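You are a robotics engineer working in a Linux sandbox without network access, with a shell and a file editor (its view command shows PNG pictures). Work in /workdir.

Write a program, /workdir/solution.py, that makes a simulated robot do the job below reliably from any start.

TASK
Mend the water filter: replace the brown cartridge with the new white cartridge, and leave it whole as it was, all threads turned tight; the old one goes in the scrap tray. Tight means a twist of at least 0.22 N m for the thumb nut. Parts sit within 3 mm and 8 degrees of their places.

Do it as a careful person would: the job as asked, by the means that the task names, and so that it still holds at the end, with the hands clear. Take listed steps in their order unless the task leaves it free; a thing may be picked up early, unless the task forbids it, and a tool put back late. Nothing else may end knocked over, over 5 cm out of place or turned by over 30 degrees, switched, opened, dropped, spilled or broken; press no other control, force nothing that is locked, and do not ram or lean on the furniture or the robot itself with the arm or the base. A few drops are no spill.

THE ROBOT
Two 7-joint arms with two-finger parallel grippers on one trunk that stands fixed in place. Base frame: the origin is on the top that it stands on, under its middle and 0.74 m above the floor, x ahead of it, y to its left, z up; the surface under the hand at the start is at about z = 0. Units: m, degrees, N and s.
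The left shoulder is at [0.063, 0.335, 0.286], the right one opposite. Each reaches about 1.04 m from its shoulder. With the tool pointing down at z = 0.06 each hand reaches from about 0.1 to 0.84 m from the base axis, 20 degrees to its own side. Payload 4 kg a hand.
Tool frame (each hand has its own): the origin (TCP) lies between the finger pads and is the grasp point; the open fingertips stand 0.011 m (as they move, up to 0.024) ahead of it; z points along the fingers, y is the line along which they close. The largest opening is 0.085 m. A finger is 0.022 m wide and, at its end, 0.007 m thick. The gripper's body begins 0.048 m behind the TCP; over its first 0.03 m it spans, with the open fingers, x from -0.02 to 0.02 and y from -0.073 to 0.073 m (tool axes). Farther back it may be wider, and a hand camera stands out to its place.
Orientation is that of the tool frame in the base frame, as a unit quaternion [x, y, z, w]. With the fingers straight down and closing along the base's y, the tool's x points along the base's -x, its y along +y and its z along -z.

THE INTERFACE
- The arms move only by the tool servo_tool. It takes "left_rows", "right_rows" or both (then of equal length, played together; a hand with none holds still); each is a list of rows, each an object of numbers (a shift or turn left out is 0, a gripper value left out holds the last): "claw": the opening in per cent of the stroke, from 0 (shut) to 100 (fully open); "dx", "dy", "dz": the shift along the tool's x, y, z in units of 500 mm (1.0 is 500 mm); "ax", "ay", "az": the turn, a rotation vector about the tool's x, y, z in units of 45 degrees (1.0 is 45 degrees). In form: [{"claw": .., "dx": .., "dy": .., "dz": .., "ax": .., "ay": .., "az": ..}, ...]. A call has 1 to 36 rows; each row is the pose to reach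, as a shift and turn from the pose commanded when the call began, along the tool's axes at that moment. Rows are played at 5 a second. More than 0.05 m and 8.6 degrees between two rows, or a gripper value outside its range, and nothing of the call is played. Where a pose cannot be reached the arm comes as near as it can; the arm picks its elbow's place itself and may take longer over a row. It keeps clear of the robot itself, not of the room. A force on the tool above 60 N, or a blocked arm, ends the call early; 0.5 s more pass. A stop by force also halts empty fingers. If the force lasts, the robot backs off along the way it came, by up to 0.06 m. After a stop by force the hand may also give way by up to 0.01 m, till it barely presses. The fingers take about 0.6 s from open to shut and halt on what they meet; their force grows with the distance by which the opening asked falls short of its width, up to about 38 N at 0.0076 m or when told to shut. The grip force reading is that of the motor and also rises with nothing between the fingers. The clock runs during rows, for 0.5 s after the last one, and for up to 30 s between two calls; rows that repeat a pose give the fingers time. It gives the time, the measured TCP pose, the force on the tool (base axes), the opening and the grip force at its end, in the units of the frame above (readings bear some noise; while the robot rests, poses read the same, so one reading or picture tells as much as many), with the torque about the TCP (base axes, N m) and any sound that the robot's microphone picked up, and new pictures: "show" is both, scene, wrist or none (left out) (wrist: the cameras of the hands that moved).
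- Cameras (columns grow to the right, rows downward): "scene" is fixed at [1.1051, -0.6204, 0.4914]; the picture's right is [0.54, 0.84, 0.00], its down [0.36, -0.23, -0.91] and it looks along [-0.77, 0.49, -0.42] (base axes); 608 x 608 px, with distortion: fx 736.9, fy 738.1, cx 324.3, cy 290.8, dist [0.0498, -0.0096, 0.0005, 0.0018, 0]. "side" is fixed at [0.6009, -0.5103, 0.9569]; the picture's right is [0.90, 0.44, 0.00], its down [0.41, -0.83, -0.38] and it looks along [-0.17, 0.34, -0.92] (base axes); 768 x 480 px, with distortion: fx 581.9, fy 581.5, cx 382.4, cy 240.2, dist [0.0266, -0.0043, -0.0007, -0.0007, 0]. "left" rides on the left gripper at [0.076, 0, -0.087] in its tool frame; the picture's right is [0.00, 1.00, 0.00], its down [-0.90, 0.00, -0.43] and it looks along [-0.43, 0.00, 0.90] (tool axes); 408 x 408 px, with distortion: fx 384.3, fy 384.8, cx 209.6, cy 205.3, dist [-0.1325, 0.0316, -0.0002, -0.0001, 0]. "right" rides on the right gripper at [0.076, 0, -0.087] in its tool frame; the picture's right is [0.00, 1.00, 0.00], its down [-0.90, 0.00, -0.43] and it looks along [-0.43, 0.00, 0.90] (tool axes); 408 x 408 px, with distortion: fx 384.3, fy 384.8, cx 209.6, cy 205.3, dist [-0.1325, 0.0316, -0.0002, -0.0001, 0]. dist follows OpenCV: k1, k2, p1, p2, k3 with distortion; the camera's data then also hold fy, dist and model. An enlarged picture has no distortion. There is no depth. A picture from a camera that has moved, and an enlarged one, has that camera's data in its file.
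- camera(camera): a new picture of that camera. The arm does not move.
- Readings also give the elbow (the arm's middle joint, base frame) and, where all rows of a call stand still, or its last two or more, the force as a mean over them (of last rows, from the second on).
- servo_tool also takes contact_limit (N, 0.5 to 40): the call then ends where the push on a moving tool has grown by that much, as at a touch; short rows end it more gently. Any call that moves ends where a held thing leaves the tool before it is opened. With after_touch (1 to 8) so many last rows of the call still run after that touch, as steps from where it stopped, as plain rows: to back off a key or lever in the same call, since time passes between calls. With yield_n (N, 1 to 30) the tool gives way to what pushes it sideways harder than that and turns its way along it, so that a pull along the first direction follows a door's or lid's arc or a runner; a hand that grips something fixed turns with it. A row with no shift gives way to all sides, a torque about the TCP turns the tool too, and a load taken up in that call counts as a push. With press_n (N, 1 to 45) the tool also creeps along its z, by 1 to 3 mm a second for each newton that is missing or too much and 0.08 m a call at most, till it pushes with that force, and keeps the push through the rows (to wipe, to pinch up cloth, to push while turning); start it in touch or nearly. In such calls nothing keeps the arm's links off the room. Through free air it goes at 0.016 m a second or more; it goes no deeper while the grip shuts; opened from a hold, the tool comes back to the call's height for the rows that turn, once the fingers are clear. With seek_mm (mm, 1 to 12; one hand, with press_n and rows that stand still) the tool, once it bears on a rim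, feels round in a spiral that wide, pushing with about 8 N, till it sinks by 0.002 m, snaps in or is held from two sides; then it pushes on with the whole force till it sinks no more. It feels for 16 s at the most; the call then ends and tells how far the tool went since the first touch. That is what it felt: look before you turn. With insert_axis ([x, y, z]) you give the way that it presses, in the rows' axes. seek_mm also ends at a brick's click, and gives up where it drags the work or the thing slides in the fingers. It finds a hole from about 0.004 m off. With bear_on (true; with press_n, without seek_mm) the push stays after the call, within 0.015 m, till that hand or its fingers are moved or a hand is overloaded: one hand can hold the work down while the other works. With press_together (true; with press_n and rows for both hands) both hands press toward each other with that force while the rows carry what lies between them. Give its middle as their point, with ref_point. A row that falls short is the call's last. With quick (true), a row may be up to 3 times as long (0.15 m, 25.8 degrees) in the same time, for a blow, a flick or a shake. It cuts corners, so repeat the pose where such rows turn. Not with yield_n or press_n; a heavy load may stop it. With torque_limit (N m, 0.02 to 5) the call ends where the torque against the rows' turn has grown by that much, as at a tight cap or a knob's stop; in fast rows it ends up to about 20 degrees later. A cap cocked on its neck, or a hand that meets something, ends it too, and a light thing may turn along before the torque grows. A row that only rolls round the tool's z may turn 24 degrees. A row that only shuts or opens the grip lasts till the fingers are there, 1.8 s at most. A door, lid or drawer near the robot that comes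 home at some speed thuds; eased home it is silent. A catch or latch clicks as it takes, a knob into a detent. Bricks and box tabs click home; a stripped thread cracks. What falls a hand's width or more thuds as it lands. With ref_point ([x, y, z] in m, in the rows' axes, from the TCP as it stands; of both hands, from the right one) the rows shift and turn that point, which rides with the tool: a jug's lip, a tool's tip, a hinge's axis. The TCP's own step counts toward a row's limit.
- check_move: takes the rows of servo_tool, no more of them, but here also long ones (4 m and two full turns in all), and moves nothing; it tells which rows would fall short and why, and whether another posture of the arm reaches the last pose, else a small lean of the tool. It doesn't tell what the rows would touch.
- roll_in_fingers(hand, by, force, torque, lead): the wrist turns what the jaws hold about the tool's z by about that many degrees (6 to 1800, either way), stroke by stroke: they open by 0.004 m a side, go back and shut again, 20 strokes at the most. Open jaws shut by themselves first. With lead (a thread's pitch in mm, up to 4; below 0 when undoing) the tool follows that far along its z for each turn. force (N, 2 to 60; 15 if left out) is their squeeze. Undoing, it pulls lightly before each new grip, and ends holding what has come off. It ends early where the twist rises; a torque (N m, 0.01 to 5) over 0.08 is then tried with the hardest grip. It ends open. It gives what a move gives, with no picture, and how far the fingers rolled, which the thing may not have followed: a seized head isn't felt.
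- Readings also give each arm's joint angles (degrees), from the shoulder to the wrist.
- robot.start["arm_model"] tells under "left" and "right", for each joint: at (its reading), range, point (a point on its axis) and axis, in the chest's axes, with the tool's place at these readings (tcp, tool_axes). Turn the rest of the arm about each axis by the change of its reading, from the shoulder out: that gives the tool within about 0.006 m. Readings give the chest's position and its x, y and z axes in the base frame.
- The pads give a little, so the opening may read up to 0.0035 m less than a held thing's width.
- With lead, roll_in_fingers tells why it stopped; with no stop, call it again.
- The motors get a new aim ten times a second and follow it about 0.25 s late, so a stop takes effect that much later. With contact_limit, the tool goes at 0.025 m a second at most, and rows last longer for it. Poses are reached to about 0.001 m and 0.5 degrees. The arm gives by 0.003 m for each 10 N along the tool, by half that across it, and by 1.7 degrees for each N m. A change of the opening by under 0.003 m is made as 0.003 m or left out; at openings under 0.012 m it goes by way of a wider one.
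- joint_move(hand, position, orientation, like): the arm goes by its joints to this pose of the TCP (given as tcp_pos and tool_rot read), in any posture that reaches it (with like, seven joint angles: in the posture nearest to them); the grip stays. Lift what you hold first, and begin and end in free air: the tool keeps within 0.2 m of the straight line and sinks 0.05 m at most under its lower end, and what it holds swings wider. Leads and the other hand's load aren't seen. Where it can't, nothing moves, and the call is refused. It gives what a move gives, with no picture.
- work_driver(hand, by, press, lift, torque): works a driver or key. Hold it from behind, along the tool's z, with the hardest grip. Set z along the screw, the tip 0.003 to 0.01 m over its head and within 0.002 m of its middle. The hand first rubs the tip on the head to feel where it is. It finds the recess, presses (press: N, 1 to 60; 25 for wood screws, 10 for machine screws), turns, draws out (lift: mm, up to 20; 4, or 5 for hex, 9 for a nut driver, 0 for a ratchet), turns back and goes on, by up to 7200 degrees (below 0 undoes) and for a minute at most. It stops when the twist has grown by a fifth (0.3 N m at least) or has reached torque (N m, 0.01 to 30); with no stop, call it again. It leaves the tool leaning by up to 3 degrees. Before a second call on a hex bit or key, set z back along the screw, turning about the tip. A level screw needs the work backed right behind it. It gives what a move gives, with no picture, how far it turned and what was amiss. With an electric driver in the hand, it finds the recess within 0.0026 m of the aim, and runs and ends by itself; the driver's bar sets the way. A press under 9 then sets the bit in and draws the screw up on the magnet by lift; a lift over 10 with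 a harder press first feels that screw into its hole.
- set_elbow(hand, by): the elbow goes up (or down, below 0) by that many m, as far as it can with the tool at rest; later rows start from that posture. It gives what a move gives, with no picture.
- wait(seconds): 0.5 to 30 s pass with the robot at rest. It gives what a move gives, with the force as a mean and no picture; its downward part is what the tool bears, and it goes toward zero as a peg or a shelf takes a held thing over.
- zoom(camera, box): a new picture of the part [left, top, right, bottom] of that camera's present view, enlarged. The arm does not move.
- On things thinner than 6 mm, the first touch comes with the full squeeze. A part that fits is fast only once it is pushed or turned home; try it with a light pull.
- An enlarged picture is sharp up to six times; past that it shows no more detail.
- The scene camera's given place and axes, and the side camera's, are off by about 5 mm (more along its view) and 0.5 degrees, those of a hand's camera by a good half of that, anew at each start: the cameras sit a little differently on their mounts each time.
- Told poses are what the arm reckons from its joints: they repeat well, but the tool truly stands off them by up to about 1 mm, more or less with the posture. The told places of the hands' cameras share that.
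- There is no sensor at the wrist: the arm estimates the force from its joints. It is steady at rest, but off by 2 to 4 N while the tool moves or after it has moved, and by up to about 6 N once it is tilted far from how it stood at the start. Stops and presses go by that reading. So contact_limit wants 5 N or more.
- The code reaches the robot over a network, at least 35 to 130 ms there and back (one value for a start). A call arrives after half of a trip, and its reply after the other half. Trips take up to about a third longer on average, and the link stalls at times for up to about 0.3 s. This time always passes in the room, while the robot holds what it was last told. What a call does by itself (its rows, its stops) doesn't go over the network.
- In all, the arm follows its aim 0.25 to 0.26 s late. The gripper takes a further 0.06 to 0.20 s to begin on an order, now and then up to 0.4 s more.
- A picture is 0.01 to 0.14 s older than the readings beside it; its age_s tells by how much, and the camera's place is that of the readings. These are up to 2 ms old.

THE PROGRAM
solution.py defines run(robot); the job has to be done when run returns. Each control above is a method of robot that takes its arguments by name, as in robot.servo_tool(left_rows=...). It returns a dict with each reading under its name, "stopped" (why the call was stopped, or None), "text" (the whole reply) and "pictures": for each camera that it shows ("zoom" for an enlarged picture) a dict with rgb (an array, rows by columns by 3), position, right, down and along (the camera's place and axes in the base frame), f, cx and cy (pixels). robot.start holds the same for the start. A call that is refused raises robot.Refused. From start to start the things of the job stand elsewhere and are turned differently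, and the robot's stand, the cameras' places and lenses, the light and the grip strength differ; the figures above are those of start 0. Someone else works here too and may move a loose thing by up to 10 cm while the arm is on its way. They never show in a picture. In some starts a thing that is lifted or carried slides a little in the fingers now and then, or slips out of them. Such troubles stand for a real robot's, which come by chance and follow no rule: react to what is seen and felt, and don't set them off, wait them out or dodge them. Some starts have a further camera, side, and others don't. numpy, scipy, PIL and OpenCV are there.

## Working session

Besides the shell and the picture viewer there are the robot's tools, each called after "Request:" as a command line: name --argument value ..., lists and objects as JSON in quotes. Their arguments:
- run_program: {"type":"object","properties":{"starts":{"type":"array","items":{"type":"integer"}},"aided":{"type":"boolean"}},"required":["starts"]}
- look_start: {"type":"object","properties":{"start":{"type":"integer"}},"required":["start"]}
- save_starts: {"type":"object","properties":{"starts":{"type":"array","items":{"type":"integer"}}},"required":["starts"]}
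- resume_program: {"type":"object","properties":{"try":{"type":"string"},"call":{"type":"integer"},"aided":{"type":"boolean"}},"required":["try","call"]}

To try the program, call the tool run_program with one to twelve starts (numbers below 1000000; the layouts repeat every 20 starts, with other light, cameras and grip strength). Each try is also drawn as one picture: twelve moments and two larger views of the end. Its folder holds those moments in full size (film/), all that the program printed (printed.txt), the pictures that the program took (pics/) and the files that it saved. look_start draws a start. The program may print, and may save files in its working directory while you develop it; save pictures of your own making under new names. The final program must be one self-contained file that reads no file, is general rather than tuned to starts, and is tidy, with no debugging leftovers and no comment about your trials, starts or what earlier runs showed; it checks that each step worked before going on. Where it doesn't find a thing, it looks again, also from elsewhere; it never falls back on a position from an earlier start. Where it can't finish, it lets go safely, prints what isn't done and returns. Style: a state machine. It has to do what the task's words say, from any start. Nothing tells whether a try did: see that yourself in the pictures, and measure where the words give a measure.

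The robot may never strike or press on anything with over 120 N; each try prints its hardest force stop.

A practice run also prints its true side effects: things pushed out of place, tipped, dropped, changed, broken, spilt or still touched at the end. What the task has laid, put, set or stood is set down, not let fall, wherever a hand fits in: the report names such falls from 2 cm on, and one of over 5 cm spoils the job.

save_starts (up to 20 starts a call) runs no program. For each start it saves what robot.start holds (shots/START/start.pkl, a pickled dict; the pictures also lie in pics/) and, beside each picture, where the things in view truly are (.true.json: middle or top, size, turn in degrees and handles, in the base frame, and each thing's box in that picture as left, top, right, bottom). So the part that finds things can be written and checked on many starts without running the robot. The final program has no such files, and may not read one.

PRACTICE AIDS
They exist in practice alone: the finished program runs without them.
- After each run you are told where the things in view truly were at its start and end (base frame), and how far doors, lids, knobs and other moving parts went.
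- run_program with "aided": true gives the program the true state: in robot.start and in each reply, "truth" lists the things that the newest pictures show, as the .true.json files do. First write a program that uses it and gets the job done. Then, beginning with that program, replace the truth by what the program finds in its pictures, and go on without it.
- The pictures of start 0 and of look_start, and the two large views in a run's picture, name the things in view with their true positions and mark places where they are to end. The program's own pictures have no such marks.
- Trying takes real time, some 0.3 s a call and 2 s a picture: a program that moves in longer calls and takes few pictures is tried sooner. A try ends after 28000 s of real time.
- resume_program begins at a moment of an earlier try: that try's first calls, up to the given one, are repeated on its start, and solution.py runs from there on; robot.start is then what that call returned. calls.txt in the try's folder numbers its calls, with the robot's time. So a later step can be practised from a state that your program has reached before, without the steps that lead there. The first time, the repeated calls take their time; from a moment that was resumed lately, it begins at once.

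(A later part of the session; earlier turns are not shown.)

```bash
cd /workdir && cat src/a_model.py src/b_vision.py
```

```text
"""Replace the cartridge of a counter-top water filter, with the right arm.

The filter is a stack on a threaded rod: cartridge, sealing collar, housing, thumb nut.
The program takes the stack apart, stands the old cartridge in the scrap tray, builds the
stack up again round the new one and tightens the nut. Every part is a body of revolution,
so the hand camera finds it by fitting its outline to the edges in the picture.
"""
import contextlib
import itertools
from dataclasses import dataclass
from enum import Enum, auto
from functools import cached_property
from typing import NamedTuple

import cv2
import numpy as np
from scipy.spatial.transform import Rotation

UP = np.array([0.0, 0.0, 1.0])


# ------------------------------------------------------------------ the things of the job

class Drum(NamedTuple):
    """A cylinder on a part's axis. `edges` names those to look for: top, bottom, sides."""
    radius: float
    low: float
    high: float
    edges: str
    kind: str = "solid"         # solid, clear (hides nothing) or bore
    face: str = None            # colour of its ends
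    wall: str = None            # colour of its side
    under: str = None           # colour of its lower end, if that differs
    bevel: float = 0.0005       # how far off its edges may seem to lie


class Pose(NamedTuple):
    """The middle of a part's foot, and the direction from there to its top."""
    foot: np.ndarray
    axis: np.ndarray


@dataclass(frozen=True)
class Part:
    name: str
    shape: tuple
    radius: float
    height: float
    seat: float = 0.0           # height of its foot over the table when it is fitted
    neck: float = 0.0           # the length at its foot that is too slim for the fingers
    reversible: bool = False    # both ends are alike
    hollow: float = 0.0         # how far over its foot its bore begins


def cartridge(name, wall):
    shape = (Drum(0.02, 0, 0.076, "tbs", face="white", wall=wall), Drum(0.0047, 0, 0.076, "tb", "bore"))
    return Part(name, shape, 0.02, 0.076, 0.022, reversible=True)


OLD = cartridge("brown cartridge", "brown")
NEW = cartridge("white cartridge", "pale")
COLLAR = Part("sealing collar",
              (Drum(0.018, 0, 0.014, "tbs", face="blue", wall="blue"), Drum(0.0045, 0, 0.014, "tb", "bore")),
              0.018, 0.014, 0.098, reversible=True)
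HOUSING = Part("housing",
               (Drum(0.029, 0.09, 0.095, "tb", face="blue", wall="blue", under="cool"),
                Drum(0.005, 0.09, 0.095, "tb", "bore"), Drum(0.029, 0, 0.09, "bs", "clear")),
               0.029, 0.095, 0.022, hollow=0.09)
NUT = Part("thumb nut",
           (Drum(0.0168, 0.005, 0.019, "tbs", face="black", wall="black"), Drum(0.011, 0, 0.005, "bs")),
           0.0168, 0.019, 0.117, neck=0.003)

ROD_SHOULDER, ROD_TOP = 0.117, 0.1295
ROD_TIP = (Drum(0.003, ROD_TOP - 0.001, ROD_TOP, "t", "clear"), Drum(0.004, 0.119, ROD_TOP - 0.001, "ts"))
BASE_RIM = (Drum(0.065, 0.003, 0.02, "t", bevel=0.0014),)
BASE_RADIUS, BASE_TOP = 0.065, 0.022
SPOUT_REACH, SPOUT_TOP = 0.108, 0.078
PITCH = 0.00125
TRAY_FLOOR, TRAY_RIM = 0.004, 0.03
BOARD_TOP = 0.01
LEAFLET_TOP, LEAFLET_SLOPE = 0.27, 2.0


def assembly(stack, rise=0.0):
    """The filter's base with these parts on its rod, as one body; the last stands `rise` over its seat."""
    shape = list(BASE_RIM if NUT in stack else BASE_RIM + ROD_TIP)
    for part in stack:
        seat = part.seat + rise * (part == stack[-1])
        shape += [d._replace(low=d.low + seat, high=d.high + seat,
                             edges=d.edges if part == stack[-1] or (part, d.kind) == (HOUSING, "solid") else "")
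                  for d in part.shape]
    return Part("filter", tuple(shape), BASE_RADIUS, NUT.seat + NUT.height)


# ------------------------------------------------------------------ geometry

def unit(v):
    return v / np.maximum(np.linalg.norm(v, axis=-1, keepdims=True), 1e-9)


def heading(degrees):
    return np.array([np.cos(np.radians(degrees)), np.sin(np.radians(degrees)), 0.0])


def bearing(v):
    return np.degrees(np.arctan2(v[1], v[0]))


def turn(axis, degrees):
    return Rotation.from_rotvec(np.asarray(axis, float) * degrees, degrees=True).as_matrix()


def angle_between(a, b):
    return np.degrees(np.arccos(np.clip(a @ b, -1, 1)))


def angle_of(rotation):
    return np.degrees(Rotation.from_matrix(rotation).magnitude())


def on_table(point):
    return np.array([point[0], point[1], 0.0])


def ramp(x, zero, one):
    return np.clip((x - zero) / (one - zero), 0, 1)


def middle(part, pose):
    return pose.foot + pose.axis * part.height / 2


def extent_toward(part, axis, way):
    """How far from its middle a part reaches in a direction."""
    return abs(axis @ way) * part.height / 2 + part.radius * np.linalg.norm(np.cross(axis, way))


def depth_below_middle(part, axis):
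    return extent_toward(part, axis, UP)


def underside(part, pose):
    return middle(part, pose)[2] - depth_below_middle(part, pose.axis)


def resting(part, place, axis):
    """The pose of a part that rests with its middle over `place`."""
    return Pose(place + UP * depth_below_middle(part, axis) - axis * part.height / 2, axis)


def to_tool(pose, tcp, axes):
    return Pose(axes.T @ (pose.foot - tcp), axes.T @ pose.axis)


def from_tool(pose, tcp, axes):
    return Pose(tcp + axes @ pose.foot, axes @ pose.axis)


def cross_axes(axis):
    u = unit(np.cross([0.3, 0.9, 0.31], axis))
    return u, np.cross(axis, u)


def surface_points(marks, pose):
    """Points and tangents for rows of (drum, radius, angle, height, runs along the axis)."""
    u, v = cross_axes(pose.axis)
    cos, sin = np.cos(marks[:, 2:3]), np.sin(marks[:, 2:3])
    points = pose.foot + marks[:, 1:2] * (cos * u + sin * v) + marks[:, 3:4] * pose.axis
    return points, np.where(marks[:, 4:5] > 0, pose.axis, cos * v - sin * u)


def hull_points(part, pose):
    """Points spread over a part's side."""
    marks = itertools.product([0], [part.radius], np.arange(8) * np.pi / 4, np.linspace(0, part.height, 4), [0])
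    return surface_points(np.array(list(marks)), pose)[0]


def hidden(points, eye, shape, pose, own=None):
    """Which points lie behind a solid drum of this shape (other than their own)."""
    result = np.zeros(len(points), bool)
    solids = [(i, d) for i, d in enumerate(shape) if d.kind == "solid"]
    if own is not None and len(solids) == 1 and len(shape) <= 2:
        return result
    ray = points + (0.2 * np.linspace(0.05, 1, 70) ** 2)[:, None, None] * unit(eye - points) - pose.foot
    height = ray @ pose.axis
    radius = np.sqrt(np.maximum((ray ** 2).sum(-1) - height ** 2, 0))
    for i, drum in solids:
        inside = (radius < drum.radius + 0.0005) & (height > drum.low + 0.0001) & (height < drum.high + 0.0002)
        result |= inside.any(0) & (True if own is None else own != i)
    return result


def eye_in_part(eye, pose):
    """The eye's distance from a part's axis, angle round it and height along it."""
    u, v = cross_axes(pose.axis)
    e = eye - pose.foot
    return np.hypot(e @ u, e @ v), np.arctan2(e @ v, e @ u), e @ pose.axis


def outline(shape, pose, eye, spacing):
    """Marks along the edges of a shape that are seen from `eye`."""
    distance, toward, level = eye_in_part(eye, pose)
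    marks = []
    for i, drum in enumerate(shape):
        near_side = np.arccos(min(1.0, drum.radius / max(distance, 1e-6)))
        angles = np.linspace(-np.pi, np.pi, max(14, int(2 * np.pi * drum.radius / spacing)), endpoint=False)
        for letter, height, faces_eye in (("b", drum.low, level < drum.low), ("t", drum.high, level > drum.high)):
            if letter in drum.edges and (faces_eye or drum.kind != "bore"):
                marks += [(i, drum.radius, toward + a, height, 0) for a in angles if faces_eye or abs(a) < near_side]
        if "s" in drum.edges and near_side > 0:
            marks += [(i, drum.radius, toward + side * near_side, height, 1) for side in (-1, 1)
                      for height in np.arange(drum.low + spacing / 2, drum.high, 1.5 * spacing)]
    marks = np.array(marks).reshape(-1, 5)
    return marks[~hidden(surface_points(marks, pose)[0], eye, shape, pose, marks[:, 0])]


def patches(shape, pose, eye):
    """(colour, points) for the coloured surfaces of a shape that are seen from `eye`."""
    distance, toward, level = eye_in_part(eye, pose)
    for i, drum in enumerate(shape):
        found = []
        if drum.face and drum.edges and not drum.low - 0.35 * distance < level < drum.high + 0.35 * distance:
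            height, colour = (drum.high, drum.face) if level > drum.high else (drum.low, drum.under or drum.face)
            colour = "pale" if colour == "white" and abs(pose.axis[2]) < 0.5 else colour
            found.append((colour, [(i, 0.75 * drum.radius, a, height, 0) for a in np.arange(12) * np.pi / 6]))
        facing = (distance - drum.radius) / np.hypot(distance, level)
        if drum.wall and drum.edges and facing > np.clip(0.008 / (drum.high - drum.low), 0.12, 0.75):
            colour = "white" if drum.wall == "pale" and abs(pose.axis[2]) < 0.5 else drum.wall
            found.append((colour, [(i, drum.radius, toward + a, drum.low + share * (drum.high - drum.low), 0)
                                   for a in (-0.5, 0, 0.5) for share in (0.3, 0.5, 0.7)]))
        for colour, marks in found:
            points = surface_points(np.array(marks), pose)[0]
            points = points[~hidden(points, eye, shape, pose, np.full(len(points), i))]
            if len(points):
                yield colour, points


def fingertip(gap):
    """How far the fingertips stand ahead of the TCP at this opening."""
    return float(np.interp(gap, [0, 0.034, 0.058, 0.085], [0.024, 0.023, 0.019, 0.011]))


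# ------------------------------------------------------------------ pictures

WOOD_TINTS = np.array([-0.31, -0.11])      # of the table top in white light
PROPPED = 0.33                              # the slope of a part that lies with one end on a rim


def disc(radius):
    return cv2.getStructuringElement(cv2.MORPH_ELLIPSE, (2 * radius + 1, 2 * radius + 1))


class Camera:
    """The hand camera at one moment. `mount` corrects its told place (shift, turn)."""

    def __init__(self, data, mount):
        self.data = data
        self.remount(mount)

    def remount(self, mount):
        told = np.array([self.data[key] for key in ("right", "down", "along")], float).T
        self.eye = np.asarray(self.data["position"]) + told @ mount[:3]
        self.axes = told @ Rotation.from_rotvec(mount[3:]).as_matrix()

    def project(self, points):
        local = (points - self.eye) @ self.axes
        flat = local[..., :2] / np.maximum(local[..., 2:], 1e-3)
        if self.data.get("dist") is not None:
            r2 = np.minimum((flat ** 2).sum(-1, keepdims=True), 1.5)
            flat = flat * (1 + self.data["dist"][0] * r2 + self.data["dist"][1] * r2 ** 2)
        return flat * [self.data["f"], self.data.get("fy") or self.data["f"]] + [self.data["cx"], self.data["cy"]]

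    def pixels_per_metre(self, point):
        return self.data["f"] / max((point - self.eye) @ self.axes[:, 2], 0.03)


class View(Camera):
    """A picture of the hand camera, with the hand (TCP, axes, opening) and load that hide a part of it."""

    def __init__(self, data, mount, hand, load=None, cast=None):
        super().__init__(data, mount)
        self.hand, self.load = hand, load
        self.smooth = cv2.GaussianBlur(np.asarray(data["rgb"], np.float32), (0, 0), 1.0)
        log = np.log(self.smooth + 25)
        self.tone = np.dstack([log.mean(2), 2 * (log[..., 2] - log[..., 0]), 2 * (log[..., 1] - log[..., 0])])
        log = np.log(self.smooth + 10)
        self.tints = log[..., [2, 1]] - log[..., :1]        # blue and green, each against red
        self.cast = self.cast_by_wood() if cast is None else cast

    def cast_by_wood(self):
        """The colour cast of a picture that shows mostly the table."""
        light = self.smooth.mean(2)
        bright = self.tints[(light >= np.percentile(light, 45))]
        low, high = np.percentile(bright[:, 0], [20, 50])
        return bright[(bright[:, 0] >= low) & (bright[:, 0] <= high)].mean(0) - WOOD_TINTS

    @cached_property
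    def colours(self):
        """For each colour name, how well each pixel fits it (0 to 1)."""
        light, (blue, green) = self.smooth.mean(2), np.moveaxis(self.tints - self.cast, 2, 0)
        red = ramp(green - 0.65 * blue, -0.05, -0.15) * ramp(green, -0.25, -0.4)
        dark = np.maximum(ramp(light, 45, 30) * ramp(blue, 0.8, 0.6),
                          ramp(light, 125, 85) * ramp(abs(blue + 0.1), 0.55, 0.35))
        sheen = ramp(light, 175, 145) * ramp(blue, -0.31, -0.2) * ramp(blue, 0.3, 0.15)
        matches = {
            "blue": ramp(blue, 0.1, 0.35),
            "cool": ramp(blue, -0.19, -0.06),
            "black": np.maximum(dark, sheen),
            "white": ramp(blue, -0.36, -0.22) * ramp(blue, 0.25, 0.15) * ramp(light, 55, 80),
            "pale": ramp(blue, -0.9, -0.7) * ramp(blue, 0.35, 0.2) * ramp(light, 35, 55),
            "brown": ramp(blue, -0.55, -0.8) * ramp(green - 0.65 * blue, -0.22, -0.12) * ramp(light, 150, 120),
            "red": red,
            "paper": ramp(blue, -0.2, -0.16) * ramp(blue, 0.2, 0.12) * ramp(light, 90, 110),
            "wood": ramp(blue, -0.13, -0.17) * ramp(blue, -1.05, -0.95) * ramp(light, 35, 50) * (1 - red),
        }
        return {name: match.astype(np.float32) for name, match in matches.items()}

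    @cached_property
    def plain_wood(self):
        """Wood with no sharp edge on it."""
        steep = np.linalg.norm(np.dstack(np.gradient(self.tone, axis=(0, 1))), axis=2) > 0.07
        return self.colours["wood"] * ~steep

    def edge_maps(self, slack):
        """For eight directions: is there an edge across that direction within the disc `slack`?"""
        down, right = np.gradient(self.tone, axis=(0, 1))
        slopes = [np.linalg.norm(np.cos(a) * right + np.sin(a) * down, axis=2) for a in np.arange(8) * np.pi / 8]
        return np.array([cv2.dilate(ramp(slopes[i] - slopes[(i + 4) % 8], 0.008, 0.04).astype(np.float32), slack)
                         for i in range(8)])

    @staticmethod
    def sample(image, pixels):
        flat = pixels.reshape(-1, 2).astype(np.float32)
        padded = np.vstack([flat, np.zeros((512 - len(flat) % 512, 2), np.float32)]).reshape(-1, 512, 2)
        values = cv2.remap(image, padded, None, cv2.INTER_LINEAR, borderMode=cv2.BORDER_REPLICATE)
        return values.reshape(padded.size // 2, -1)[:len(flat)].reshape(pixels.shape[:-1] + image.shape[2:])

    def sees(self, points):
        """Which points (n by 3) lie in the picture, and behind neither a finger nor the load."""
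        pixels = self.project(points)
        rows, columns = self.smooth.shape[:2]
        seen = (pixels > 3).all(-1) & (pixels < [columns - 4, rows - 4]).all(-1)
        tcp, axes, gap = self.hand
        eye, local = (self.eye - tcp) @ axes, (points - tcp) @ axes
        for x in (0.013, 0.0, -0.013):
            share = np.clip((x - eye[0]) / np.minimum(local[:, 0] - eye[0], -1e-6), 0, 1)
            at = eye + share[:, None] * (local - eye)
            seen &= ~((abs(at[:, 1]) > gap / 2 - 0.0015) & (abs(at[:, 0]) < 0.0135)
                      & (at[:, 2] < fingertip(gap) + 0.002))
        if self.load:
            part, pose = self.load
            for height in np.linspace(0, part.height, 12):
                to_disc = pose.foot + height * pose.axis - self.eye
                ray = unit(points - self.eye)
                with np.errstate(divide="ignore", invalid="ignore"):
                    at = ray * ((to_disc @ pose.axis) / (ray @ pose.axis))[:, None]
                    seen &= ~(np.linalg.norm(at - to_disc, axis=1) < part.radius + 0.003)
        return seen

    def edges(self, shape, pose, spacing=0.0015):
        """The marks of a shape's outline that are in sight, their pixels and their normals."""
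        marks = outline(shape, pose, self.eye, spacing)
        points, tangents = surface_points(marks, pose)
        seen = self.sees(points)
        pixels = self.project(points[seen])
        along = unit(self.project(points[seen] + 1e-4 * tangents[seen]) - pixels)
        return marks[seen], pixels, along[:, ::-1] * [-1, 1]

    def share_in_sight(self, shape, pose):
        seen = self.sees(surface_points(outline(shape, pose, self.eye, 0.003), pose)[0])
        return seen.sum() / max(len(seen), 1)

    def contrast(self, pixels, normals):
        return np.linalg.norm(self.sample(self.tone, pixels + normals) - self.sample(self.tone, pixels - normals),
                              axis=-1)

    def best_shift(self, pixels, normals, reach):
        """The shift of an outline, up to `reach` pixels, that lays most of it on edges."""
        steps = np.linspace(-reach, reach, 2 * int(min(reach / 1.5, 22) + 1) + 1)
        shifts = np.stack(np.meshgrid(steps, steps), -1).reshape(-1, 2)
        some = slice(None, None, max(1, len(pixels) // 120))
        width = max(1.0, 0.75 * (steps[1] - steps[0]))
        score = np.minimum(self.contrast(pixels[some] + shifts[:, None], width * normals[some]), 0.3).sum(1)
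        return shifts[score.argmax()]

    def nearest_edges(self, pixels, normals, reach):
        """For each pixel the best edge along its normal, and how distinct that is (0 to 1).

        The edge is chosen by contrast, but placed by plain brightness, which favours neither side.
        """
        steps = np.arange(-np.ceil(reach) - 2, np.ceil(reach) + 2.1, 0.5)
        line, across = pixels[:, None] + steps[:, None] * normals[:, None], normals[:, None]
        contrast = self.contrast(line, across)
        slope = np.linalg.norm(self.sample(self.smooth, line + across) - self.sample(self.smooth, line - across),
                               axis=-1)
        inner, row = steps[1:-1], np.arange(len(pixels))
        peaks = (contrast[:, 1:-1] >= contrast[:, :-2]) & (contrast[:, 1:-1] > contrast[:, 2:])
        chosen = (peaks * np.sqrt(contrast[:, 1:-1]) * np.exp(-0.5 * (inner / reach) ** 2)).argmax(1)
        best = (slope[:, 1:-1] * (abs(inner - inner[chosen, None]) <= 1.5)).argmax(1)
        before, top, after = (slope[row, best + i] for i in range(3))
        bend = np.minimum(before - 2 * top + after, -1e-6)
        offset = inner[best] + np.clip(0.25 * (before - after) / bend, -0.25, 0.25)
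        return pixels + offset[:, None] * normals, peaks[row, chosen] * ramp(contrast[row, chosen + 1], 0.025, 0.1)

    def colour_match(self, shape, pose):
        """How well the worst fitting surface of a shape has its colour here (0 to 1)."""
        matches = [self.sample(self.colours[colour], self.project(points[seen])).mean()
                   for colour, points in patches(shape, pose, self.eye)
                   for seen in [self.sees(points)] if seen.sum() > 2]
        return float(min(matches, default=1.0))


class Fit(NamedTuple):
    pose: Pose
    values: np.ndarray
    edges: float                # the share of the outline in sight that lies on edges
    colour: float
    in_sight: float             # the share of the outline that is in sight

    @property
    def score(self):
        return self.edges * (0.4 + 0.6 * self.colour) * ramp(self.in_sight, 0.1, 0.7)

    def good(self, edges=0.6):
        return self.edges > 0.9 or (self.edges > edges and self.colour > 0.35)


def fit_outline(views, shape, pose_of, spreads, search=0.0):
    """Fit a shape to the edges in the views.

    `pose_of` turns a vector of small changes into the shape's pose; `spreads` tells how large each
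    change may well be, and `search` how far (m) from the unchanged pose the shape may lie.
    """
    spreads = np.asarray(spreads, float)
    values = np.zeros(len(spreads))
    for step, reach in enumerate((0.002, 0.0015, 0.001, 0.0007, 0.0005, 0.0005)):
        pose, matches = pose_of(values), []
        for view in views:
            scale = view.pixels_per_metre(pose.foot + pose.axis * shape[0].high)
            marks, pixels, normals = view.edges(shape, pose, max(0.0012, 2.5 / scale))
            if len(marks) < 16:
                return Fit(pose, values, 0.0, 0.0, 0.0)
            if step == 0 and search:
                pixels = pixels + view.best_shift(pixels, normals, search * scale)
            targets, weights = view.nearest_edges(pixels, normals, max(reach * scale, 1.5))
            bevels = np.array([drum.bevel for drum in shape])[marks[:, :1].astype(int)]
            matches.append((view, marks, targets, normals / np.maximum(bevels * scale, 0.9), weights))

        def misses(trial):
            moved = pose_of(trial)
            return np.concatenate([((view.project(surface_points(marks, moved)[0]) - targets) * across).sum(1)
                                   for view, marks, targets, across, _ in matches])

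        distinct = np.concatenate([match[-1] for match in matches])
        now = misses(values)
        slopes = np.stack([(misses(values + 0.01 * change) - now) / 0.01 for change in np.diag(spreads)], 1)
        change = np.zeros(len(spreads))
        for round_ in range(5):
            weights = distinct if step == round_ == 0 else distinct / (1 + 2 * (now + slopes @ change) ** 2)
            change = np.linalg.solve(slopes.T @ (weights[:, None] * slopes) + 2 * np.eye(len(spreads)),
                                     -slopes.T @ (weights * now) - 2 * values / spreads)
        values = values + change * spreads
    share = float((distinct * (abs(misses(values)) < 1)).mean())
    pose = pose_of(values)
    return Fit(pose, values, share, max(view.colour_match(shape, pose) for view in views),
               max(view.share_in_sight(shape, pose) for view in views))


def fit_resting(view, shape, pose, search, height_spread=0.003):
    """Fit a shape that stands or lies near `pose`: it may be shifted, and turned about the vertical."""
    pivot = pose.axis * max(drum.high for drum in shape) / 2

    def pose_of(values):
        swing = turn(UP, values[3])
        return Pose(pose.foot + values[:3] + pivot - swing @ pivot, swing @ pose.axis)

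    return fit_outline([view], shape, pose_of, [0.02, 0.02, height_spread, 15], search)


def fit_level(view, part, pose):
    """Fit a part that rests near `pose`, on the table or on anything flat that lies on it."""
    free = fit_resting(view, part.shape, pose, 0.008, 0.01)
    found = underside(part, free.pose)
    level = min((0.0, TRAY_FLOOR, BOARD_TOP, BASE_TOP), key=lambda level: abs(level - found))
    if abs(level - found) > 0.003:
        return free
    sight = free.pose.foot - view.eye
    return fit_resting(view, part.shape, Pose(free.pose.foot + sight * (level - found) / sight[2], free.pose.axis),
                       0.0, 0.0005)


def reseated(view, part, pose, axis):
    """A part turned to another axis, that rests on the same surface and is seen in the same direction."""
    centre, rise = middle(part, pose), depth_below_middle(part, axis) - depth_below_middle(part, pose.axis)
    return Pose(centre + (centre - view.eye) * rise / (centre - view.eye)[2] - axis * part.height / 2, axis)


def fit_leaning(view, part, pose):
    """Fit a part near `pose` that may be propped up on something."""
    centre, tilts = middle(part, pose), np.array(cross_axes(pose.axis))

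    def pose_of(values):
        axis = turn(values[3:] @ tilts, 1) @ pose.axis
        return Pose(centre + values[:3] - axis * part.height / 2, axis)

    return fit_outline([view], part.shape, pose_of, [0.02, 0.02, 0.01, 10, 10], 0.008)


def fit_loose(view, part, pose):
    """Fit a part that rests near `pose`; it is taken to lean only if that fits clearly better."""
    stands = abs(pose.axis[2]) > 0.7
    flat = unit(pose.axis * UP if stands else on_table(pose.axis))
    level = fit_level(view, part, reseated(view, part, pose, flat))
    if level.edges > 0.88:
        return level
    sideways = [heading(a) for a in range(0, 360, 90)] if stands else [UP, -UP]
    axes = [pose.axis] + [unit(flat + PROPPED * way) for way in sideways]
    fits = [fit_leaning(view, part, reseated(view, part, pose, axis)) for axis in axes]
    fits = [fit for fit in fits if fit.edges > level.edges + 0.12 and -0.005 < underside(part, fit.pose) < 0.03]
    return max(fits, key=lambda fit: fit.score, default=level)


def fit_held(view, part, expected):
    """Fit the part in the fingers, where it may have slid or swung. The pose is in the tool's axes."""
    tcp, axes, gap = view.hand
    pivot = (fingertip(gap) - 0.008) * UP

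    def in_tool(values):
        swing = turn([0, 1, 0], values[3]) @ turn([1, 0, 0], values[4])
        return Pose(pivot + swing @ (expected.foot - pivot) + values[:3], swing @ expected.axis)

    fits = []
    for slide, swing in itertools.product((0, 0.007, 0.014), (0, -12, 12, -25, 25)):
        start = np.array([*(-slide * axes[2] * [1, 0, 1]), swing, 0])
        fit = fit_outline([view], part.shape, lambda values: from_tool(in_tool(start + values), tcp, axes),
                          [0.005, 0.0007, 0.005, 8, 0.7], 0.005)
        fits.append(fit._replace(pose=in_tool(start + fit.values)))
        if fit.edges > 0.85:
            break
    return max(fits, key=lambda fit: fit.edges)


def fit_mount(views, shape, site):
    """Fit an upright shape's place together with the error of the camera's mount."""
    def pose_of(values):
        for view in views:
            view.remount(values[3:])
        return Pose(site + values[:3], UP)

    return fit_outline(views, shape, pose_of, [0.01, 0.01, 0.0005] + [0.003] * 3 + [0.006] * 3, 0.01)


def resting_axes(part, may_lie):
    """The ways in which a part can rest: on an end, on its side or, if it is long, with one end propped up."""
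    if not may_lie:
        return [UP]
    around, long = 180 if part.reversible else 360, part.height > 2 * part.radius
    lying = [unit(heading(a) + slope * UP) for a in range(0, around, 10 if long else 20)
             for slope in ((0, PROPPED, -PROPPED) if long else (0,))]
    return [UP] + ([] if part.reversible else [-UP]) + lying


def detect(view, part, places, may_lie=True):
    """Search the places (points on a surface) for a part; the fits come best first."""
    places = places[view.sees(places + UP * min(part.height / 2, part.radius))]
    if not len(places):
        return []
    scale = view.pixels_per_metre(places.mean(0) + UP * part.height / 2)
    slack = disc(max(1, round(0.003 * scale)))
    maps = view.edge_maps(slack)
    colours = {name: cv2.dilate(image, slack) for name, image in view.colours.items()}
    last = np.array(maps.shape[:0:-1]) - 1
    cells = np.unique(np.floor(places[:, :2] / 0.06), axis=0, return_inverse=True)[1].ravel()
    guesses = []
    for cell, axis in itertools.product(range(cells.max() + 1), resting_axes(part, may_lie)):
        spots = places[cells == cell]
        pose = resting(part, spots.mean(0), axis)
        shifts = (spots - spots.mean(0))[:, None]
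        colour = np.ones(len(spots))
        for name, points in patches(part.shape, pose, view.eye):
            colour = np.minimum(colour, view.sample(colours[name], view.project(points + shifts)).mean(1))
        likely = colour > 0.3
        if not likely.any():
            continue
        marks, _, normals = view.edges(part.shape, pose, max(0.003, part.radius / 8))
        if len(marks) < 16:
            continue
        pixels = np.clip(view.project(surface_points(marks, pose)[0] + shifts[likely]).round(), 0, last).astype(int)
        direction = np.round(np.arctan2(normals[:, 1], normals[:, 0]) / (np.pi / 8)).astype(int) % 8
        scores = maps[direction, pixels[..., 1], pixels[..., 0]].mean(1) * (0.5 + 0.5 * colour[likely])
        guesses.append((scores.max(), resting(part, spots[likely][scores.argmax()], axis)))
    guesses.sort(key=lambda guess: -guess[0])
    tried = []
    for _, pose in guesses:
        alike = [p for p in tried if np.linalg.norm(middle(part, p) - middle(part, pose)) < 0.02
                 and angle_between(p.axis, pose.axis) < 15]
        if not alike and len(tried) < 12:
            tried.append(pose)
    return sorted((fit_resting(view, part.shape, pose, 0.004, 0.002) for pose in tried), key=lambda fit: -fit.score)
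```

```bash
cd /workdir && cat src/c_arm.py src/d_table.py
```

```text
# ------------------------------------------------------------------ the arm

SHOULDER = np.array([0.06, -0.33, 0.286])
WRIST_BEHIND_TCP = 0.31
REACH = (0.25, 0.718)           # of the wrist, from the shoulder
STROKE = 0.085
IDLE_PLACE = np.array([0.45, 0.3, 0.42])    # for the left hand
EASY_PLACE = np.array([0.62, -0.22, 0.34])  # for the right hand to change its posture


class Setback(Exception):
    """A step did not go as meant."""


def hand_axes(yaw, tilt=0.0):
    """The tool pointing down with its camera toward `yaw`; `tilt` leans the fingers that way."""
    return turn(UP, yaw) @ turn([0, 1, 0], -tilt) @ np.diag([1.0, -1.0, -1.0])


def outward(point):
    return bearing(point - SHOULDER)


def wrist_from_shoulder(tcp, axes):
    return tcp - WRIST_BEHIND_TCP * axes[:, 2] - SHOULDER


def within_reach(tcp, axes):
    return REACH[0] < np.linalg.norm(wrist_from_shoulder(tcp, axes)) < REACH[1]


def drawn_into_reach(tcp, axes):
    """The nearest place at the same height that is not too far away for the arm."""
    wrist = wrist_from_shoulder(tcp, axes)
    spare = np.sqrt(max(REACH[1] ** 2 - wrist[2] ** 2, 0)) - np.linalg.norm(wrist[:2])
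    return tcp + min(spare, 0) * unit(on_table(wrist))


def wrapped(degrees):
    return (degrees + 180) % 360 - 180


def alike(one, other, distance=0.002, degrees=1.0):
    """Whether two poses of the hand (TCP, axes) are that near each other."""
    return np.linalg.norm(one[0] - other[0]) < distance and angle_of(one[1].T @ other[1]) < degrees


def row(shift=(0, 0, 0), spin=(0, 0, 0), gap=None):
    """A row of servo_tool from a shift (m) and turn (degrees) in the tool's axes, and an opening (m)."""
    values = dict(zip(("dx", "dy", "dz", "ax", "ay", "az"), [*np.divide(shift, 0.5), *np.divide(spin, 45)]))
    if gap is not None:
        values["claw"] = np.clip(100 * gap / STROKE, 0, 100)
    return {key: float(value) for key, value in values.items()}


class Arm:
    """One arm. `tcp` and `axes` are the pose that it was last told to take."""

    def __init__(self, robot, side):
        self.robot, self.side, self.reply = robot, side, robot.start
        self.tcp, self.axes = self.measured()

    def read(self, name):
        return np.array(self.reply[f"{self.side}_{name}"])

    def measured(self):
        return self.read("tcp_pos"), Rotation.from_quat(self.read("tool_rot")).as_matrix()

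    @property
    def pose(self):
        return self.tcp, self.axes

    @property
    def gap(self):
        return float(self.read("grip_width"))

    @property
    def wound_up(self):
        """Whether a joint that turns about its link is near its end, or the shoulder is bent over backward."""
        joints = self.read("joint angles")
        stretched = np.linalg.norm(wrist_from_shoulder(self.tcp, self.axes)[:2]) > 0.35
        return abs(joints[::2]).max() > 168 or (stretched and joints[1] < 0)

    def follow(self, reply):
        """Take the pose from the reply to a call that went its own way. Returns why it stopped, if it did."""
        self.reply = reply
        self.tcp, self.axes = self.measured()
        return reply["stopped"]

    def play(self, rows, **options):
        """Play rows and follow the pose. Returns why they were not played to the end, if they were not."""
        reply = self.reply = self.robot.servo_tool(**{f"{self.side}_rows": rows}, **options)
        if reply["stopped"] or "press_n" in options:
            return self.follow(reply)
        last = np.array(list(rows[-1].values()))
        self.tcp = self.tcp + self.axes @ last[:3] * 0.5
        self.axes = self.axes @ Rotation.from_rotvec(last[3:6] * 45, degrees=True).as_matrix()
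        if not alike(self.measured(), self.pose, 0.008, 5):
            self.follow(reply)
            return "the arm fell short of its aim" if "out of reach" in reply["text"] else None
        return None

    def rows_through(self, poses, gap=None):
        return [row(self.axes.T @ (tcp - self.tcp), Rotation.from_matrix(self.axes.T @ axes).as_rotvec(degrees=True),
                    gap) for tcp, axes in poses]

    def rows_to(self, tcp, axes, step, gap=None):
        spin = Rotation.from_matrix(self.axes.T @ axes).as_rotvec(degrees=True)
        count = int(np.clip(np.ceil(max(np.linalg.norm(tcp - self.tcp) / step, np.linalg.norm(spin) / 7)), 1, 34))
        return [row(self.axes.T @ (tcp - self.tcp) * i / count, spin * i / count, gap) for i in range(1, count + 1)]

    def can_follow(self, poses):
        reply = self.robot.check_move(**{f"{self.side}_rows": self.rows_through(poses)})
        return "every row is in reach" in reply["text"]

    def move(self, tcp, axes=None, step=0.035, gap=None, rest=False):
        """Go straight to a pose through free air; with `rest`, come fully to rest there."""
        rows = self.rows_to(tcp, self.axes if axes is None else axes, step, gap)
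        stopped = self.play(rows + rows[-1:] * (2 if rest else 0))
        if stopped:
            raise Setback(stopped)

    def align(self, tcp, axes):
        """Go to a pose, and correct what the readings then lack of it."""
        self.move(tcp, axes, step=0.015, rest=True)
        for _ in range(2):
            if alike(self.measured(), (tcp, axes), 0.00035, 0.3):
                break
            self.tcp, self.axes = self.measured()
            self.move(tcp, axes, rest=True)

    def feel(self, tcp, step=0.002, limit=6):
        """Go slowly toward a point and stop at a touch. Tells whether there was one."""
        stopped = self.play(self.rows_to(tcp, self.axes, step), contact_limit=limit)
        if stopped and "as much as was asked" not in stopped:
            raise Setback(stopped)
        return bool(stopped)

    def set_gap(self, gap):
        self.play([row(gap=gap)])

    def roll(self, degrees, rate=20, gap=None, **options):
        """Turn about the tool's z, counter-clockwise from above; first set the opening, if one is given."""
        count = int(np.ceil(abs(degrees) / rate))
        rows = [row(spin=(0, 0, -degrees * i / count), gap=gap) for i in range(gap is None, count + 1)]
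        return self.play(rows, **options)

    def screw(self, degrees, torque):
        """Turn what is between the fingers clockwise along its thread. Tells whether the twist rose to `torque`."""
        stopped = self.follow(self.robot.roll_in_fingers(hand=self.side, by=degrees, force=38, torque=torque,
                                                         lead=1000 * PITCH))
        note("screw", degrees, [line for line in self.reply["text"].splitlines() if "roll" in line])
        if stopped and "torque asked for" not in stopped:
            raise Setback(stopped)
        return bool(stopped)

    def swing_joints(self, tcp, axes, like):
        if self.follow(self.robot.joint_move(hand=self.side, position=tcp.tolist(), like=[float(q) for q in like],
                                             orientation=Rotation.from_matrix(axes).as_quat().tolist())):
            raise Setback(self.reply["stopped"])

    def unwind(self):
        """Rise over everything, and go by the joints into an easy posture, if there is a way to it."""
        over = drawn_into_reach(on_table(self.tcp) + max(self.tcp[2], EASY_PLACE[2]) * UP, self.axes)
        self.play(self.rows_to(over, self.axes, 0.035))
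        yaw = outward(EASY_PLACE)
        note("unwind", self.read("joint angles"))
        with contextlib.suppress(self.robot.Refused):
            self.swing_joints(EASY_PLACE, hand_axes(yaw), [yaw, 25, 0, 70, 0, 85, 0])
        note("unwound", self.read("joint angles"))

    def roll_wrist(self, degrees):
        """Turn the last joint alone (counter-clockwise from above, with the tool pointing down)."""
        like = self.read("joint angles") + [0, 0, 0, 0, 0, 0, degrees]
        self.swing_joints(self.tcp, turn(UP, degrees) @ self.axes, like)


class Eye:
    """The camera on an arm's hand. Its place is reckoned from the arm's readings, so that both share one frame."""

    def __init__(self, arm):
        self.arm, self.mount, self.cast = arm, np.zeros(6), None
        self.lens = arm.robot.start["pictures"][arm.side]
        told, (tcp, axes) = Camera(self.lens, self.mount), arm.measured()
        self.offset, self.attitude = axes.T @ (told.eye - tcp), axes.T @ told.axes

    def viewpoint(self, point, distance, axes):
        """Where the TCP is when the camera looks at a point from that distance."""
        return point - axes @ (self.offset + distance * self.attitude[:, 2])

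    def look(self, point=None, radius=None, load=None):
        """A picture; enlarged to `radius` (m) round `point` if given. `load` is (part, pose in the tool)."""
        tcp, axes = self.arm.measured()
        place = dict(zip(("right", "down", "along"), (axes @ self.attitude).T), position=tcp + axes @ self.offset)
        camera, size = Camera({**self.lens, **place}, self.mount), self.lens["rgb"].shape[0]
        half = size / 2 if point is None else max(radius * camera.pixels_per_metre(point), size / 10)
        if half < 0.45 * size:
            centre = np.clip(camera.project(point), half, size - half)
            box = [int(value) for value in (*(centre - half), *(centre + half))]
            data = self.arm.robot.zoom(camera=self.arm.side, box=box)["pictures"]["zoom"]
        else:
            data = self.arm.robot.camera(camera=self.arm.side)["pictures"][self.arm.side]
        load = load and (load[0], from_tool(load[1], tcp, axes))
        return View({**data, **place}, self.mount, (tcp, axes, self.arm.gap), load, self.cast)


# ------------------------------------------------------------------ the table, and ways to take and put things

SLANTS = (0, 20, 30, 60, -30, 90, -90, 150, -120)   # degrees between a part's axis and the hand's
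NUDGE, NUDGE_COST = 0.04, 0.5                       # costs are counted in regrasps


class Table:
    """Maps of the table top: where bare wood, the red tray, paper and free air at the spout's height were seen."""
    CELL = 0.004

    def __init__(self, views=()):
        xs, ys = np.arange(0.04, 1.04, self.CELL), np.arange(-0.56, 0.24, self.CELL)
        self.grid = np.stack(np.meshgrid(xs, ys, 0.0, indexing="ij"), -1)[:, :, 0]
        self.maps = {name: np.zeros(self.grid.shape[:2], bool) for name in ("wood", "tray", "paper", "air")}
        for view in views:
            self.note(view)
        self.leaflet = self.leaflet_heights()

    def note(self, view, replace=False):
        """Add what a picture shows; with `replace`, in place of what was known there."""
        points = self.grid.reshape(-1, 3)
        for name, image, levels, margin in (("wood", view.plain_wood, [0], 0), ("paper", view.colours["paper"], [0], 0),
                                            ("tray", view.colours["red"], [TRAY_FLOOR, TRAY_RIM], 0),
                                            ("air", view.plain_wood, [SPOUT_TOP - 0.005], 0.01)):
            known = self.maps[name]
            seen = np.all([view.sees(points + z * UP) for z in levels], 0).reshape(known.shape)
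            shown = np.all([view.sample(image, view.project(self.grid + z * UP)) > 0.5 for z in levels], 0)
            shown = self.depth_in(shown & seen) > margin
            if name == "tray" and (known & seen & ~shown).sum() > max(0.3 * (known & seen).sum(), 60):
                known[:] = False    # it has been moved
            known[seen] = shown[seen] if replace else shown[seen] | known[seen]

    def depth_in(self, region):
        """For each cell, how far inside a region it lies."""
        framed = np.pad(region, 1).astype(np.uint8)
        return cv2.distanceTransform(framed, cv2.DIST_L2, 5)[1:-1, 1:-1] * self.CELL

    def grown(self, region, by):
        return cv2.distanceTransform((~region).astype(np.uint8), cv2.DIST_L2, 5) * self.CELL <= by

    def closed(self, region, by):
        """A region with its holes and bays filled, up to that radius."""
        return ~self.grown(~self.grown(region, by), by)

    def at(self, values, points):
        cells = np.round((points[..., :2] - self.grid[0, 0, :2]) / self.CELL).astype(int)
        cells = np.clip(cells, 0, np.array(values.shape) - 1)
        return values[cells[..., 0], cells[..., 1]]

    def distance_to(self, start, end=None):
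        """For each cell, its distance from a point, or from a line between two, seen from above."""
        offset = self.grid - on_table(start)
        line = np.zeros(3) if end is None else on_table(end - start)
        share = np.clip(offset @ line / max(line @ line, 1e-9), 0, 1)
        return np.linalg.norm(offset - share[..., None] * line, axis=-1)

    def largest(self, region):
        count, labels = cv2.connectedComponents(region.astype(np.uint8))
        return region if count < 2 else labels == 1 + np.bincount(labels[region] - 1).argmax()

    def extent(self):
        """The table top, with what stands in the midst of it."""
        wood = self.grown(self.largest(self.depth_in(self.maps["wood"]) > 0.012), 0.012)
        return self.closed(wood, 0.1) | self.grown(self.maps["tray"], 0.02)

    def tray(self):
        """The tray, with what lies in it."""
        return self.closed(self.largest(self.maps["tray"]), 0.05)

    def in_tray(self, part, pose):
        return bool(self.at(self.tray(), middle(part, pose))) and underside(part, pose) < TRAY_RIM / 2

    def leaflet_heights(self):
        """The leaflet stands along the left of the work like a roof; it is taken to reach back to the robot."""
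        left = self.grid[..., 1] > -0.15
        paper = self.depth_in(self.closed(self.maps["paper"], 0.02) & left & ~self.extent()) > 0.008
        behind = self.grown(self.largest(paper), 0.012)[::-1].cumsum(0)[::-1].cumsum(1) > 0
        return np.minimum(LEAFLET_SLOPE * self.CELL * behind.cumsum(1), LEAFLET_TOP)

    def best_spots(self, merits):
        """(cost, place) for the best places on a map of merits, spread over all that has merit."""
        spacing, spots = max(0.012, self.CELL * np.sqrt(np.isfinite(merits).sum()) / 6), []
        while len(spots) < 12 and np.isfinite(merits).any():
            cell = np.unravel_index(merits.argmax(), merits.shape)
            spots.append((-merits[cell], self.grid[cell]))
            merits = np.where(self.distance_to(self.grid[cell]) < spacing, -np.inf, merits)
        return spots

    def heights(self, site, things):
        """How high things stand: the leaflet, the tray, the filter's base, and the parts (part, pose)."""
        heights, tray = self.leaflet.copy(), self.tray()
        blocks = [(tray, TRAY_FLOOR), (self.grown(tray, 0.006) & (self.depth_in(tray) < 0.016), TRAY_RIM)]
        if site is not None:
            blocks += [(self.distance_to(site) < BASE_RADIUS + 0.02, BASE_TOP / 2),
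                       (self.distance_to(site) < BASE_RADIUS + 0.003, BASE_TOP),
                       (self.distance_to(site) < 0.016, ROD_TOP)]
            blocks += [(self.distance_to(site, site + SPOUT_REACH * way) < 0.008, SPOUT_TOP)
                       for way in map(heading, range(0, 360, 6)) if not self.at(self.maps["air"], site + 0.082 * way)]
        for part, pose in things:
            blocks.append((self.distance_to(pose.foot, pose.foot + part.height * pose.axis) < part.radius + 0.008,
                           middle(part, pose)[2] + depth_below_middle(part, pose.axis)))
        for region, top in blocks:
            heights[region] = np.maximum(heights[region], top)
        return heights

    def crowding(self, heights, points):
        """What it costs that these points lie lower than the things there stand."""
        overlap = np.maximum(self.at(heights, points) - points[:, 2], 0)
        return 50 * overlap.max() + 3 * overlap.sum()


def hand_points(gap):
    """Points that fill the fingers, their links, the wrist and the cameras, in the tool's axes."""
    boxes = [((-0.011, 0.011), sorted((side * gap / 2, side * (gap / 2 + 0.008))), (-0.015, fingertip(0)))
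             for side in (-1, 1)]
    links = max(gap / 2 + 0.03, 0.042)
    boxes += [((-0.02, 0.02), (-links, links), (-0.08, -0.025)),
              ((-0.045, 0.045), (-0.045, 0.045), (-0.35, -0.08)),
              ((0.045, 0.1), (-0.03, 0.03), (-0.18, -0.075))]
    return np.array([point for box in boxes for point in itertools.product(
        *(np.linspace(low, high, int((high - low) / 0.022) + 2) for low, high in box))])


def open_gap(part):
    return min(2 * part.radius + 0.018, STROKE)


def stand_off(axes):
    """The way from a grasp back to where the hand stops and looks."""
    return 0.02 * UP - 0.05 * axes[:, 2]


def grasp_tcp(part, pose, axes):
    """Where the TCP goes to take a part across its axis, with the fingertips clear of what it stands on."""
    sin, _, cos = axes.T @ pose.axis * [1, 1, -1]
    beyond = min(part.radius - 0.008, 0.012)
    inset = min(0.016, (part.height - part.neck) / 2)
    corner = beyond * abs(cos) + 0.011 * abs(sin) + 0.002
    if cos > 0.2:
        height = max(part.height - inset, part.neck + corner)
    elif cos < -0.2:
        height = min(part.neck + inset, part.height - corner)
    else:
        height = (part.neck + part.height) / 2
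    return pose.foot + height * pose.axis + (beyond - fingertip(2 * part.radius)) * axes[:, 2]


class Option(NamedTuple):
    """A pose for the hand and, for a nudge, the shift that follows."""
    cost: float
    tcp: np.ndarray
    axes: np.ndarray
    push: np.ndarray = None

    def dearer(self, by):
        return self._replace(cost=self.cost + by)


def least_cost(options):
    return min((option.cost for option in options), default=20.0)


def awkwardness(tcp, axes):
    """What it costs to turn and lean the hand away from its easiest attitude."""
    return (0.002 * abs(wrapped(bearing(axes[:, 0]) - outward(tcp))) + 0.003 * angle_between(axes[:, 2], -UP)
            + 0.5 * abs(axes[2, 1]))


def grasp_options(part, pose):
    """Ways to take a resting part, each with the cost of the regrasps that it leaves to do."""
    ends = [pose] + [Pose(pose.foot + part.height * pose.axis, -pose.axis)] * part.reversible
    fingers = hand_points(open_gap(part) - 0.006)
    for end, slant, spin in itertools.product(ends, SLANTS, range(0, 360, 10)):
        closing = turn(end.axis, spin) @ unit(np.cross(end.axis, heading(outward(end.foot)))
                                              if abs(end.axis[2]) > 0.7 else np.cross(end.axis, UP))
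        axes = np.column_stack([np.cross(end.axis, closing), closing, -end.axis]) @ turn([0, 1, 0], slant)
        if axes[2, 2] > -0.49 or axes[2, 0] < -0.51 or abs(axes[2, 1]) > 0.43:
            continue
        tcp = grasp_tcp(part, end, axes)
        lack = (underside(part, end) + 0.0019 - (tcp + fingers @ axes.T)[:, 2].min()) / -axes[2, 2]
        if lack < min(part.radius - 0.012, 0.008):
            regrasps = 0 if slant == 0 else 1 if abs(slant) <= 60 else 2
            yield Option(regrasps + awkwardness(tcp, axes), tcp - max(lack, 0) * axes[:, 2], axes)


def nudge_options(part, pose, way):
    """Ways to set the shut fingers behind a resting part, low or high, or else on it, and push it along `way`."""
    behind, height = extent_toward(part, pose.axis, way), 2 * depth_below_middle(part, pose.axis)
    shoulder = 0.2 * part.radius * abs(np.cross(pose.axis, way)[2])
    spots = ((0.0, behind + 0.003, 0.3 * height), (0.2, behind + 0.002 - shoulder, 0.8 * height),
             (1.0, -0.01, height - 0.004))
    attitudes = [(0, 0), (180, 0)] + list(itertools.product((90, -90), (0, 25, -25)))
    for (cost, back, level), (yaw, tilt) in itertools.product(spots, attitudes):
        axes = hand_axes(bearing(way) + yaw, tilt)
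        corners = np.array(list(itertools.product((-0.011, 0.011), (-0.007, 0.007), [0]))) @ axes.T
        tip = (on_table(middle(part, pose)) - (back + (corners @ way).max()) * way
               + (underside(part, pose) + level - corners[:, 2].min()) * UP)
        yield Option(NUDGE_COST + cost + awkwardness(tip, axes), tip - fingertip(0) * axes[:, 2], axes, NUDGE * way)


def slant_of(held):
    """The angle, about the closing line, between a held part's axis and the hand's."""
    return np.degrees(np.arctan2(held.axis[0], -held.axis[2]))


def squared(axes, held, axis):
    """The hand's attitude nearest to `axes` that points a held part along `axis`."""
    now = axes @ held.axis
    return turn(unit(np.cross(now, axis)), angle_between(now, axis)) @ axes


def placing_options(part, held, spots, may_lie):
    """Ways to set a held part down: upright, all but upright, or lying. `spots` are (cost, place)."""
    ways = [(0, 0), (1, -8)] + [(3, -90), (3, 90)] * may_lie
    for (spot_cost, spot), (way_cost, lean), yaw in itertools.product(spots, ways, range(-120, 121, 30)):
        tilt = wrapped(slant_of(held) + lean)
        if -42 < tilt < 72:
            axis = -hand_axes(outward(spot) + yaw, lean)[:, 2]
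            axes = squared(hand_axes(outward(spot) + yaw, tilt), held, axis)
            tcp = resting(part, spot, axis).foot - axes @ held.foot
            yield Option(spot_cost + way_cost + awkwardness(tcp, axes), tcp, axes)
```

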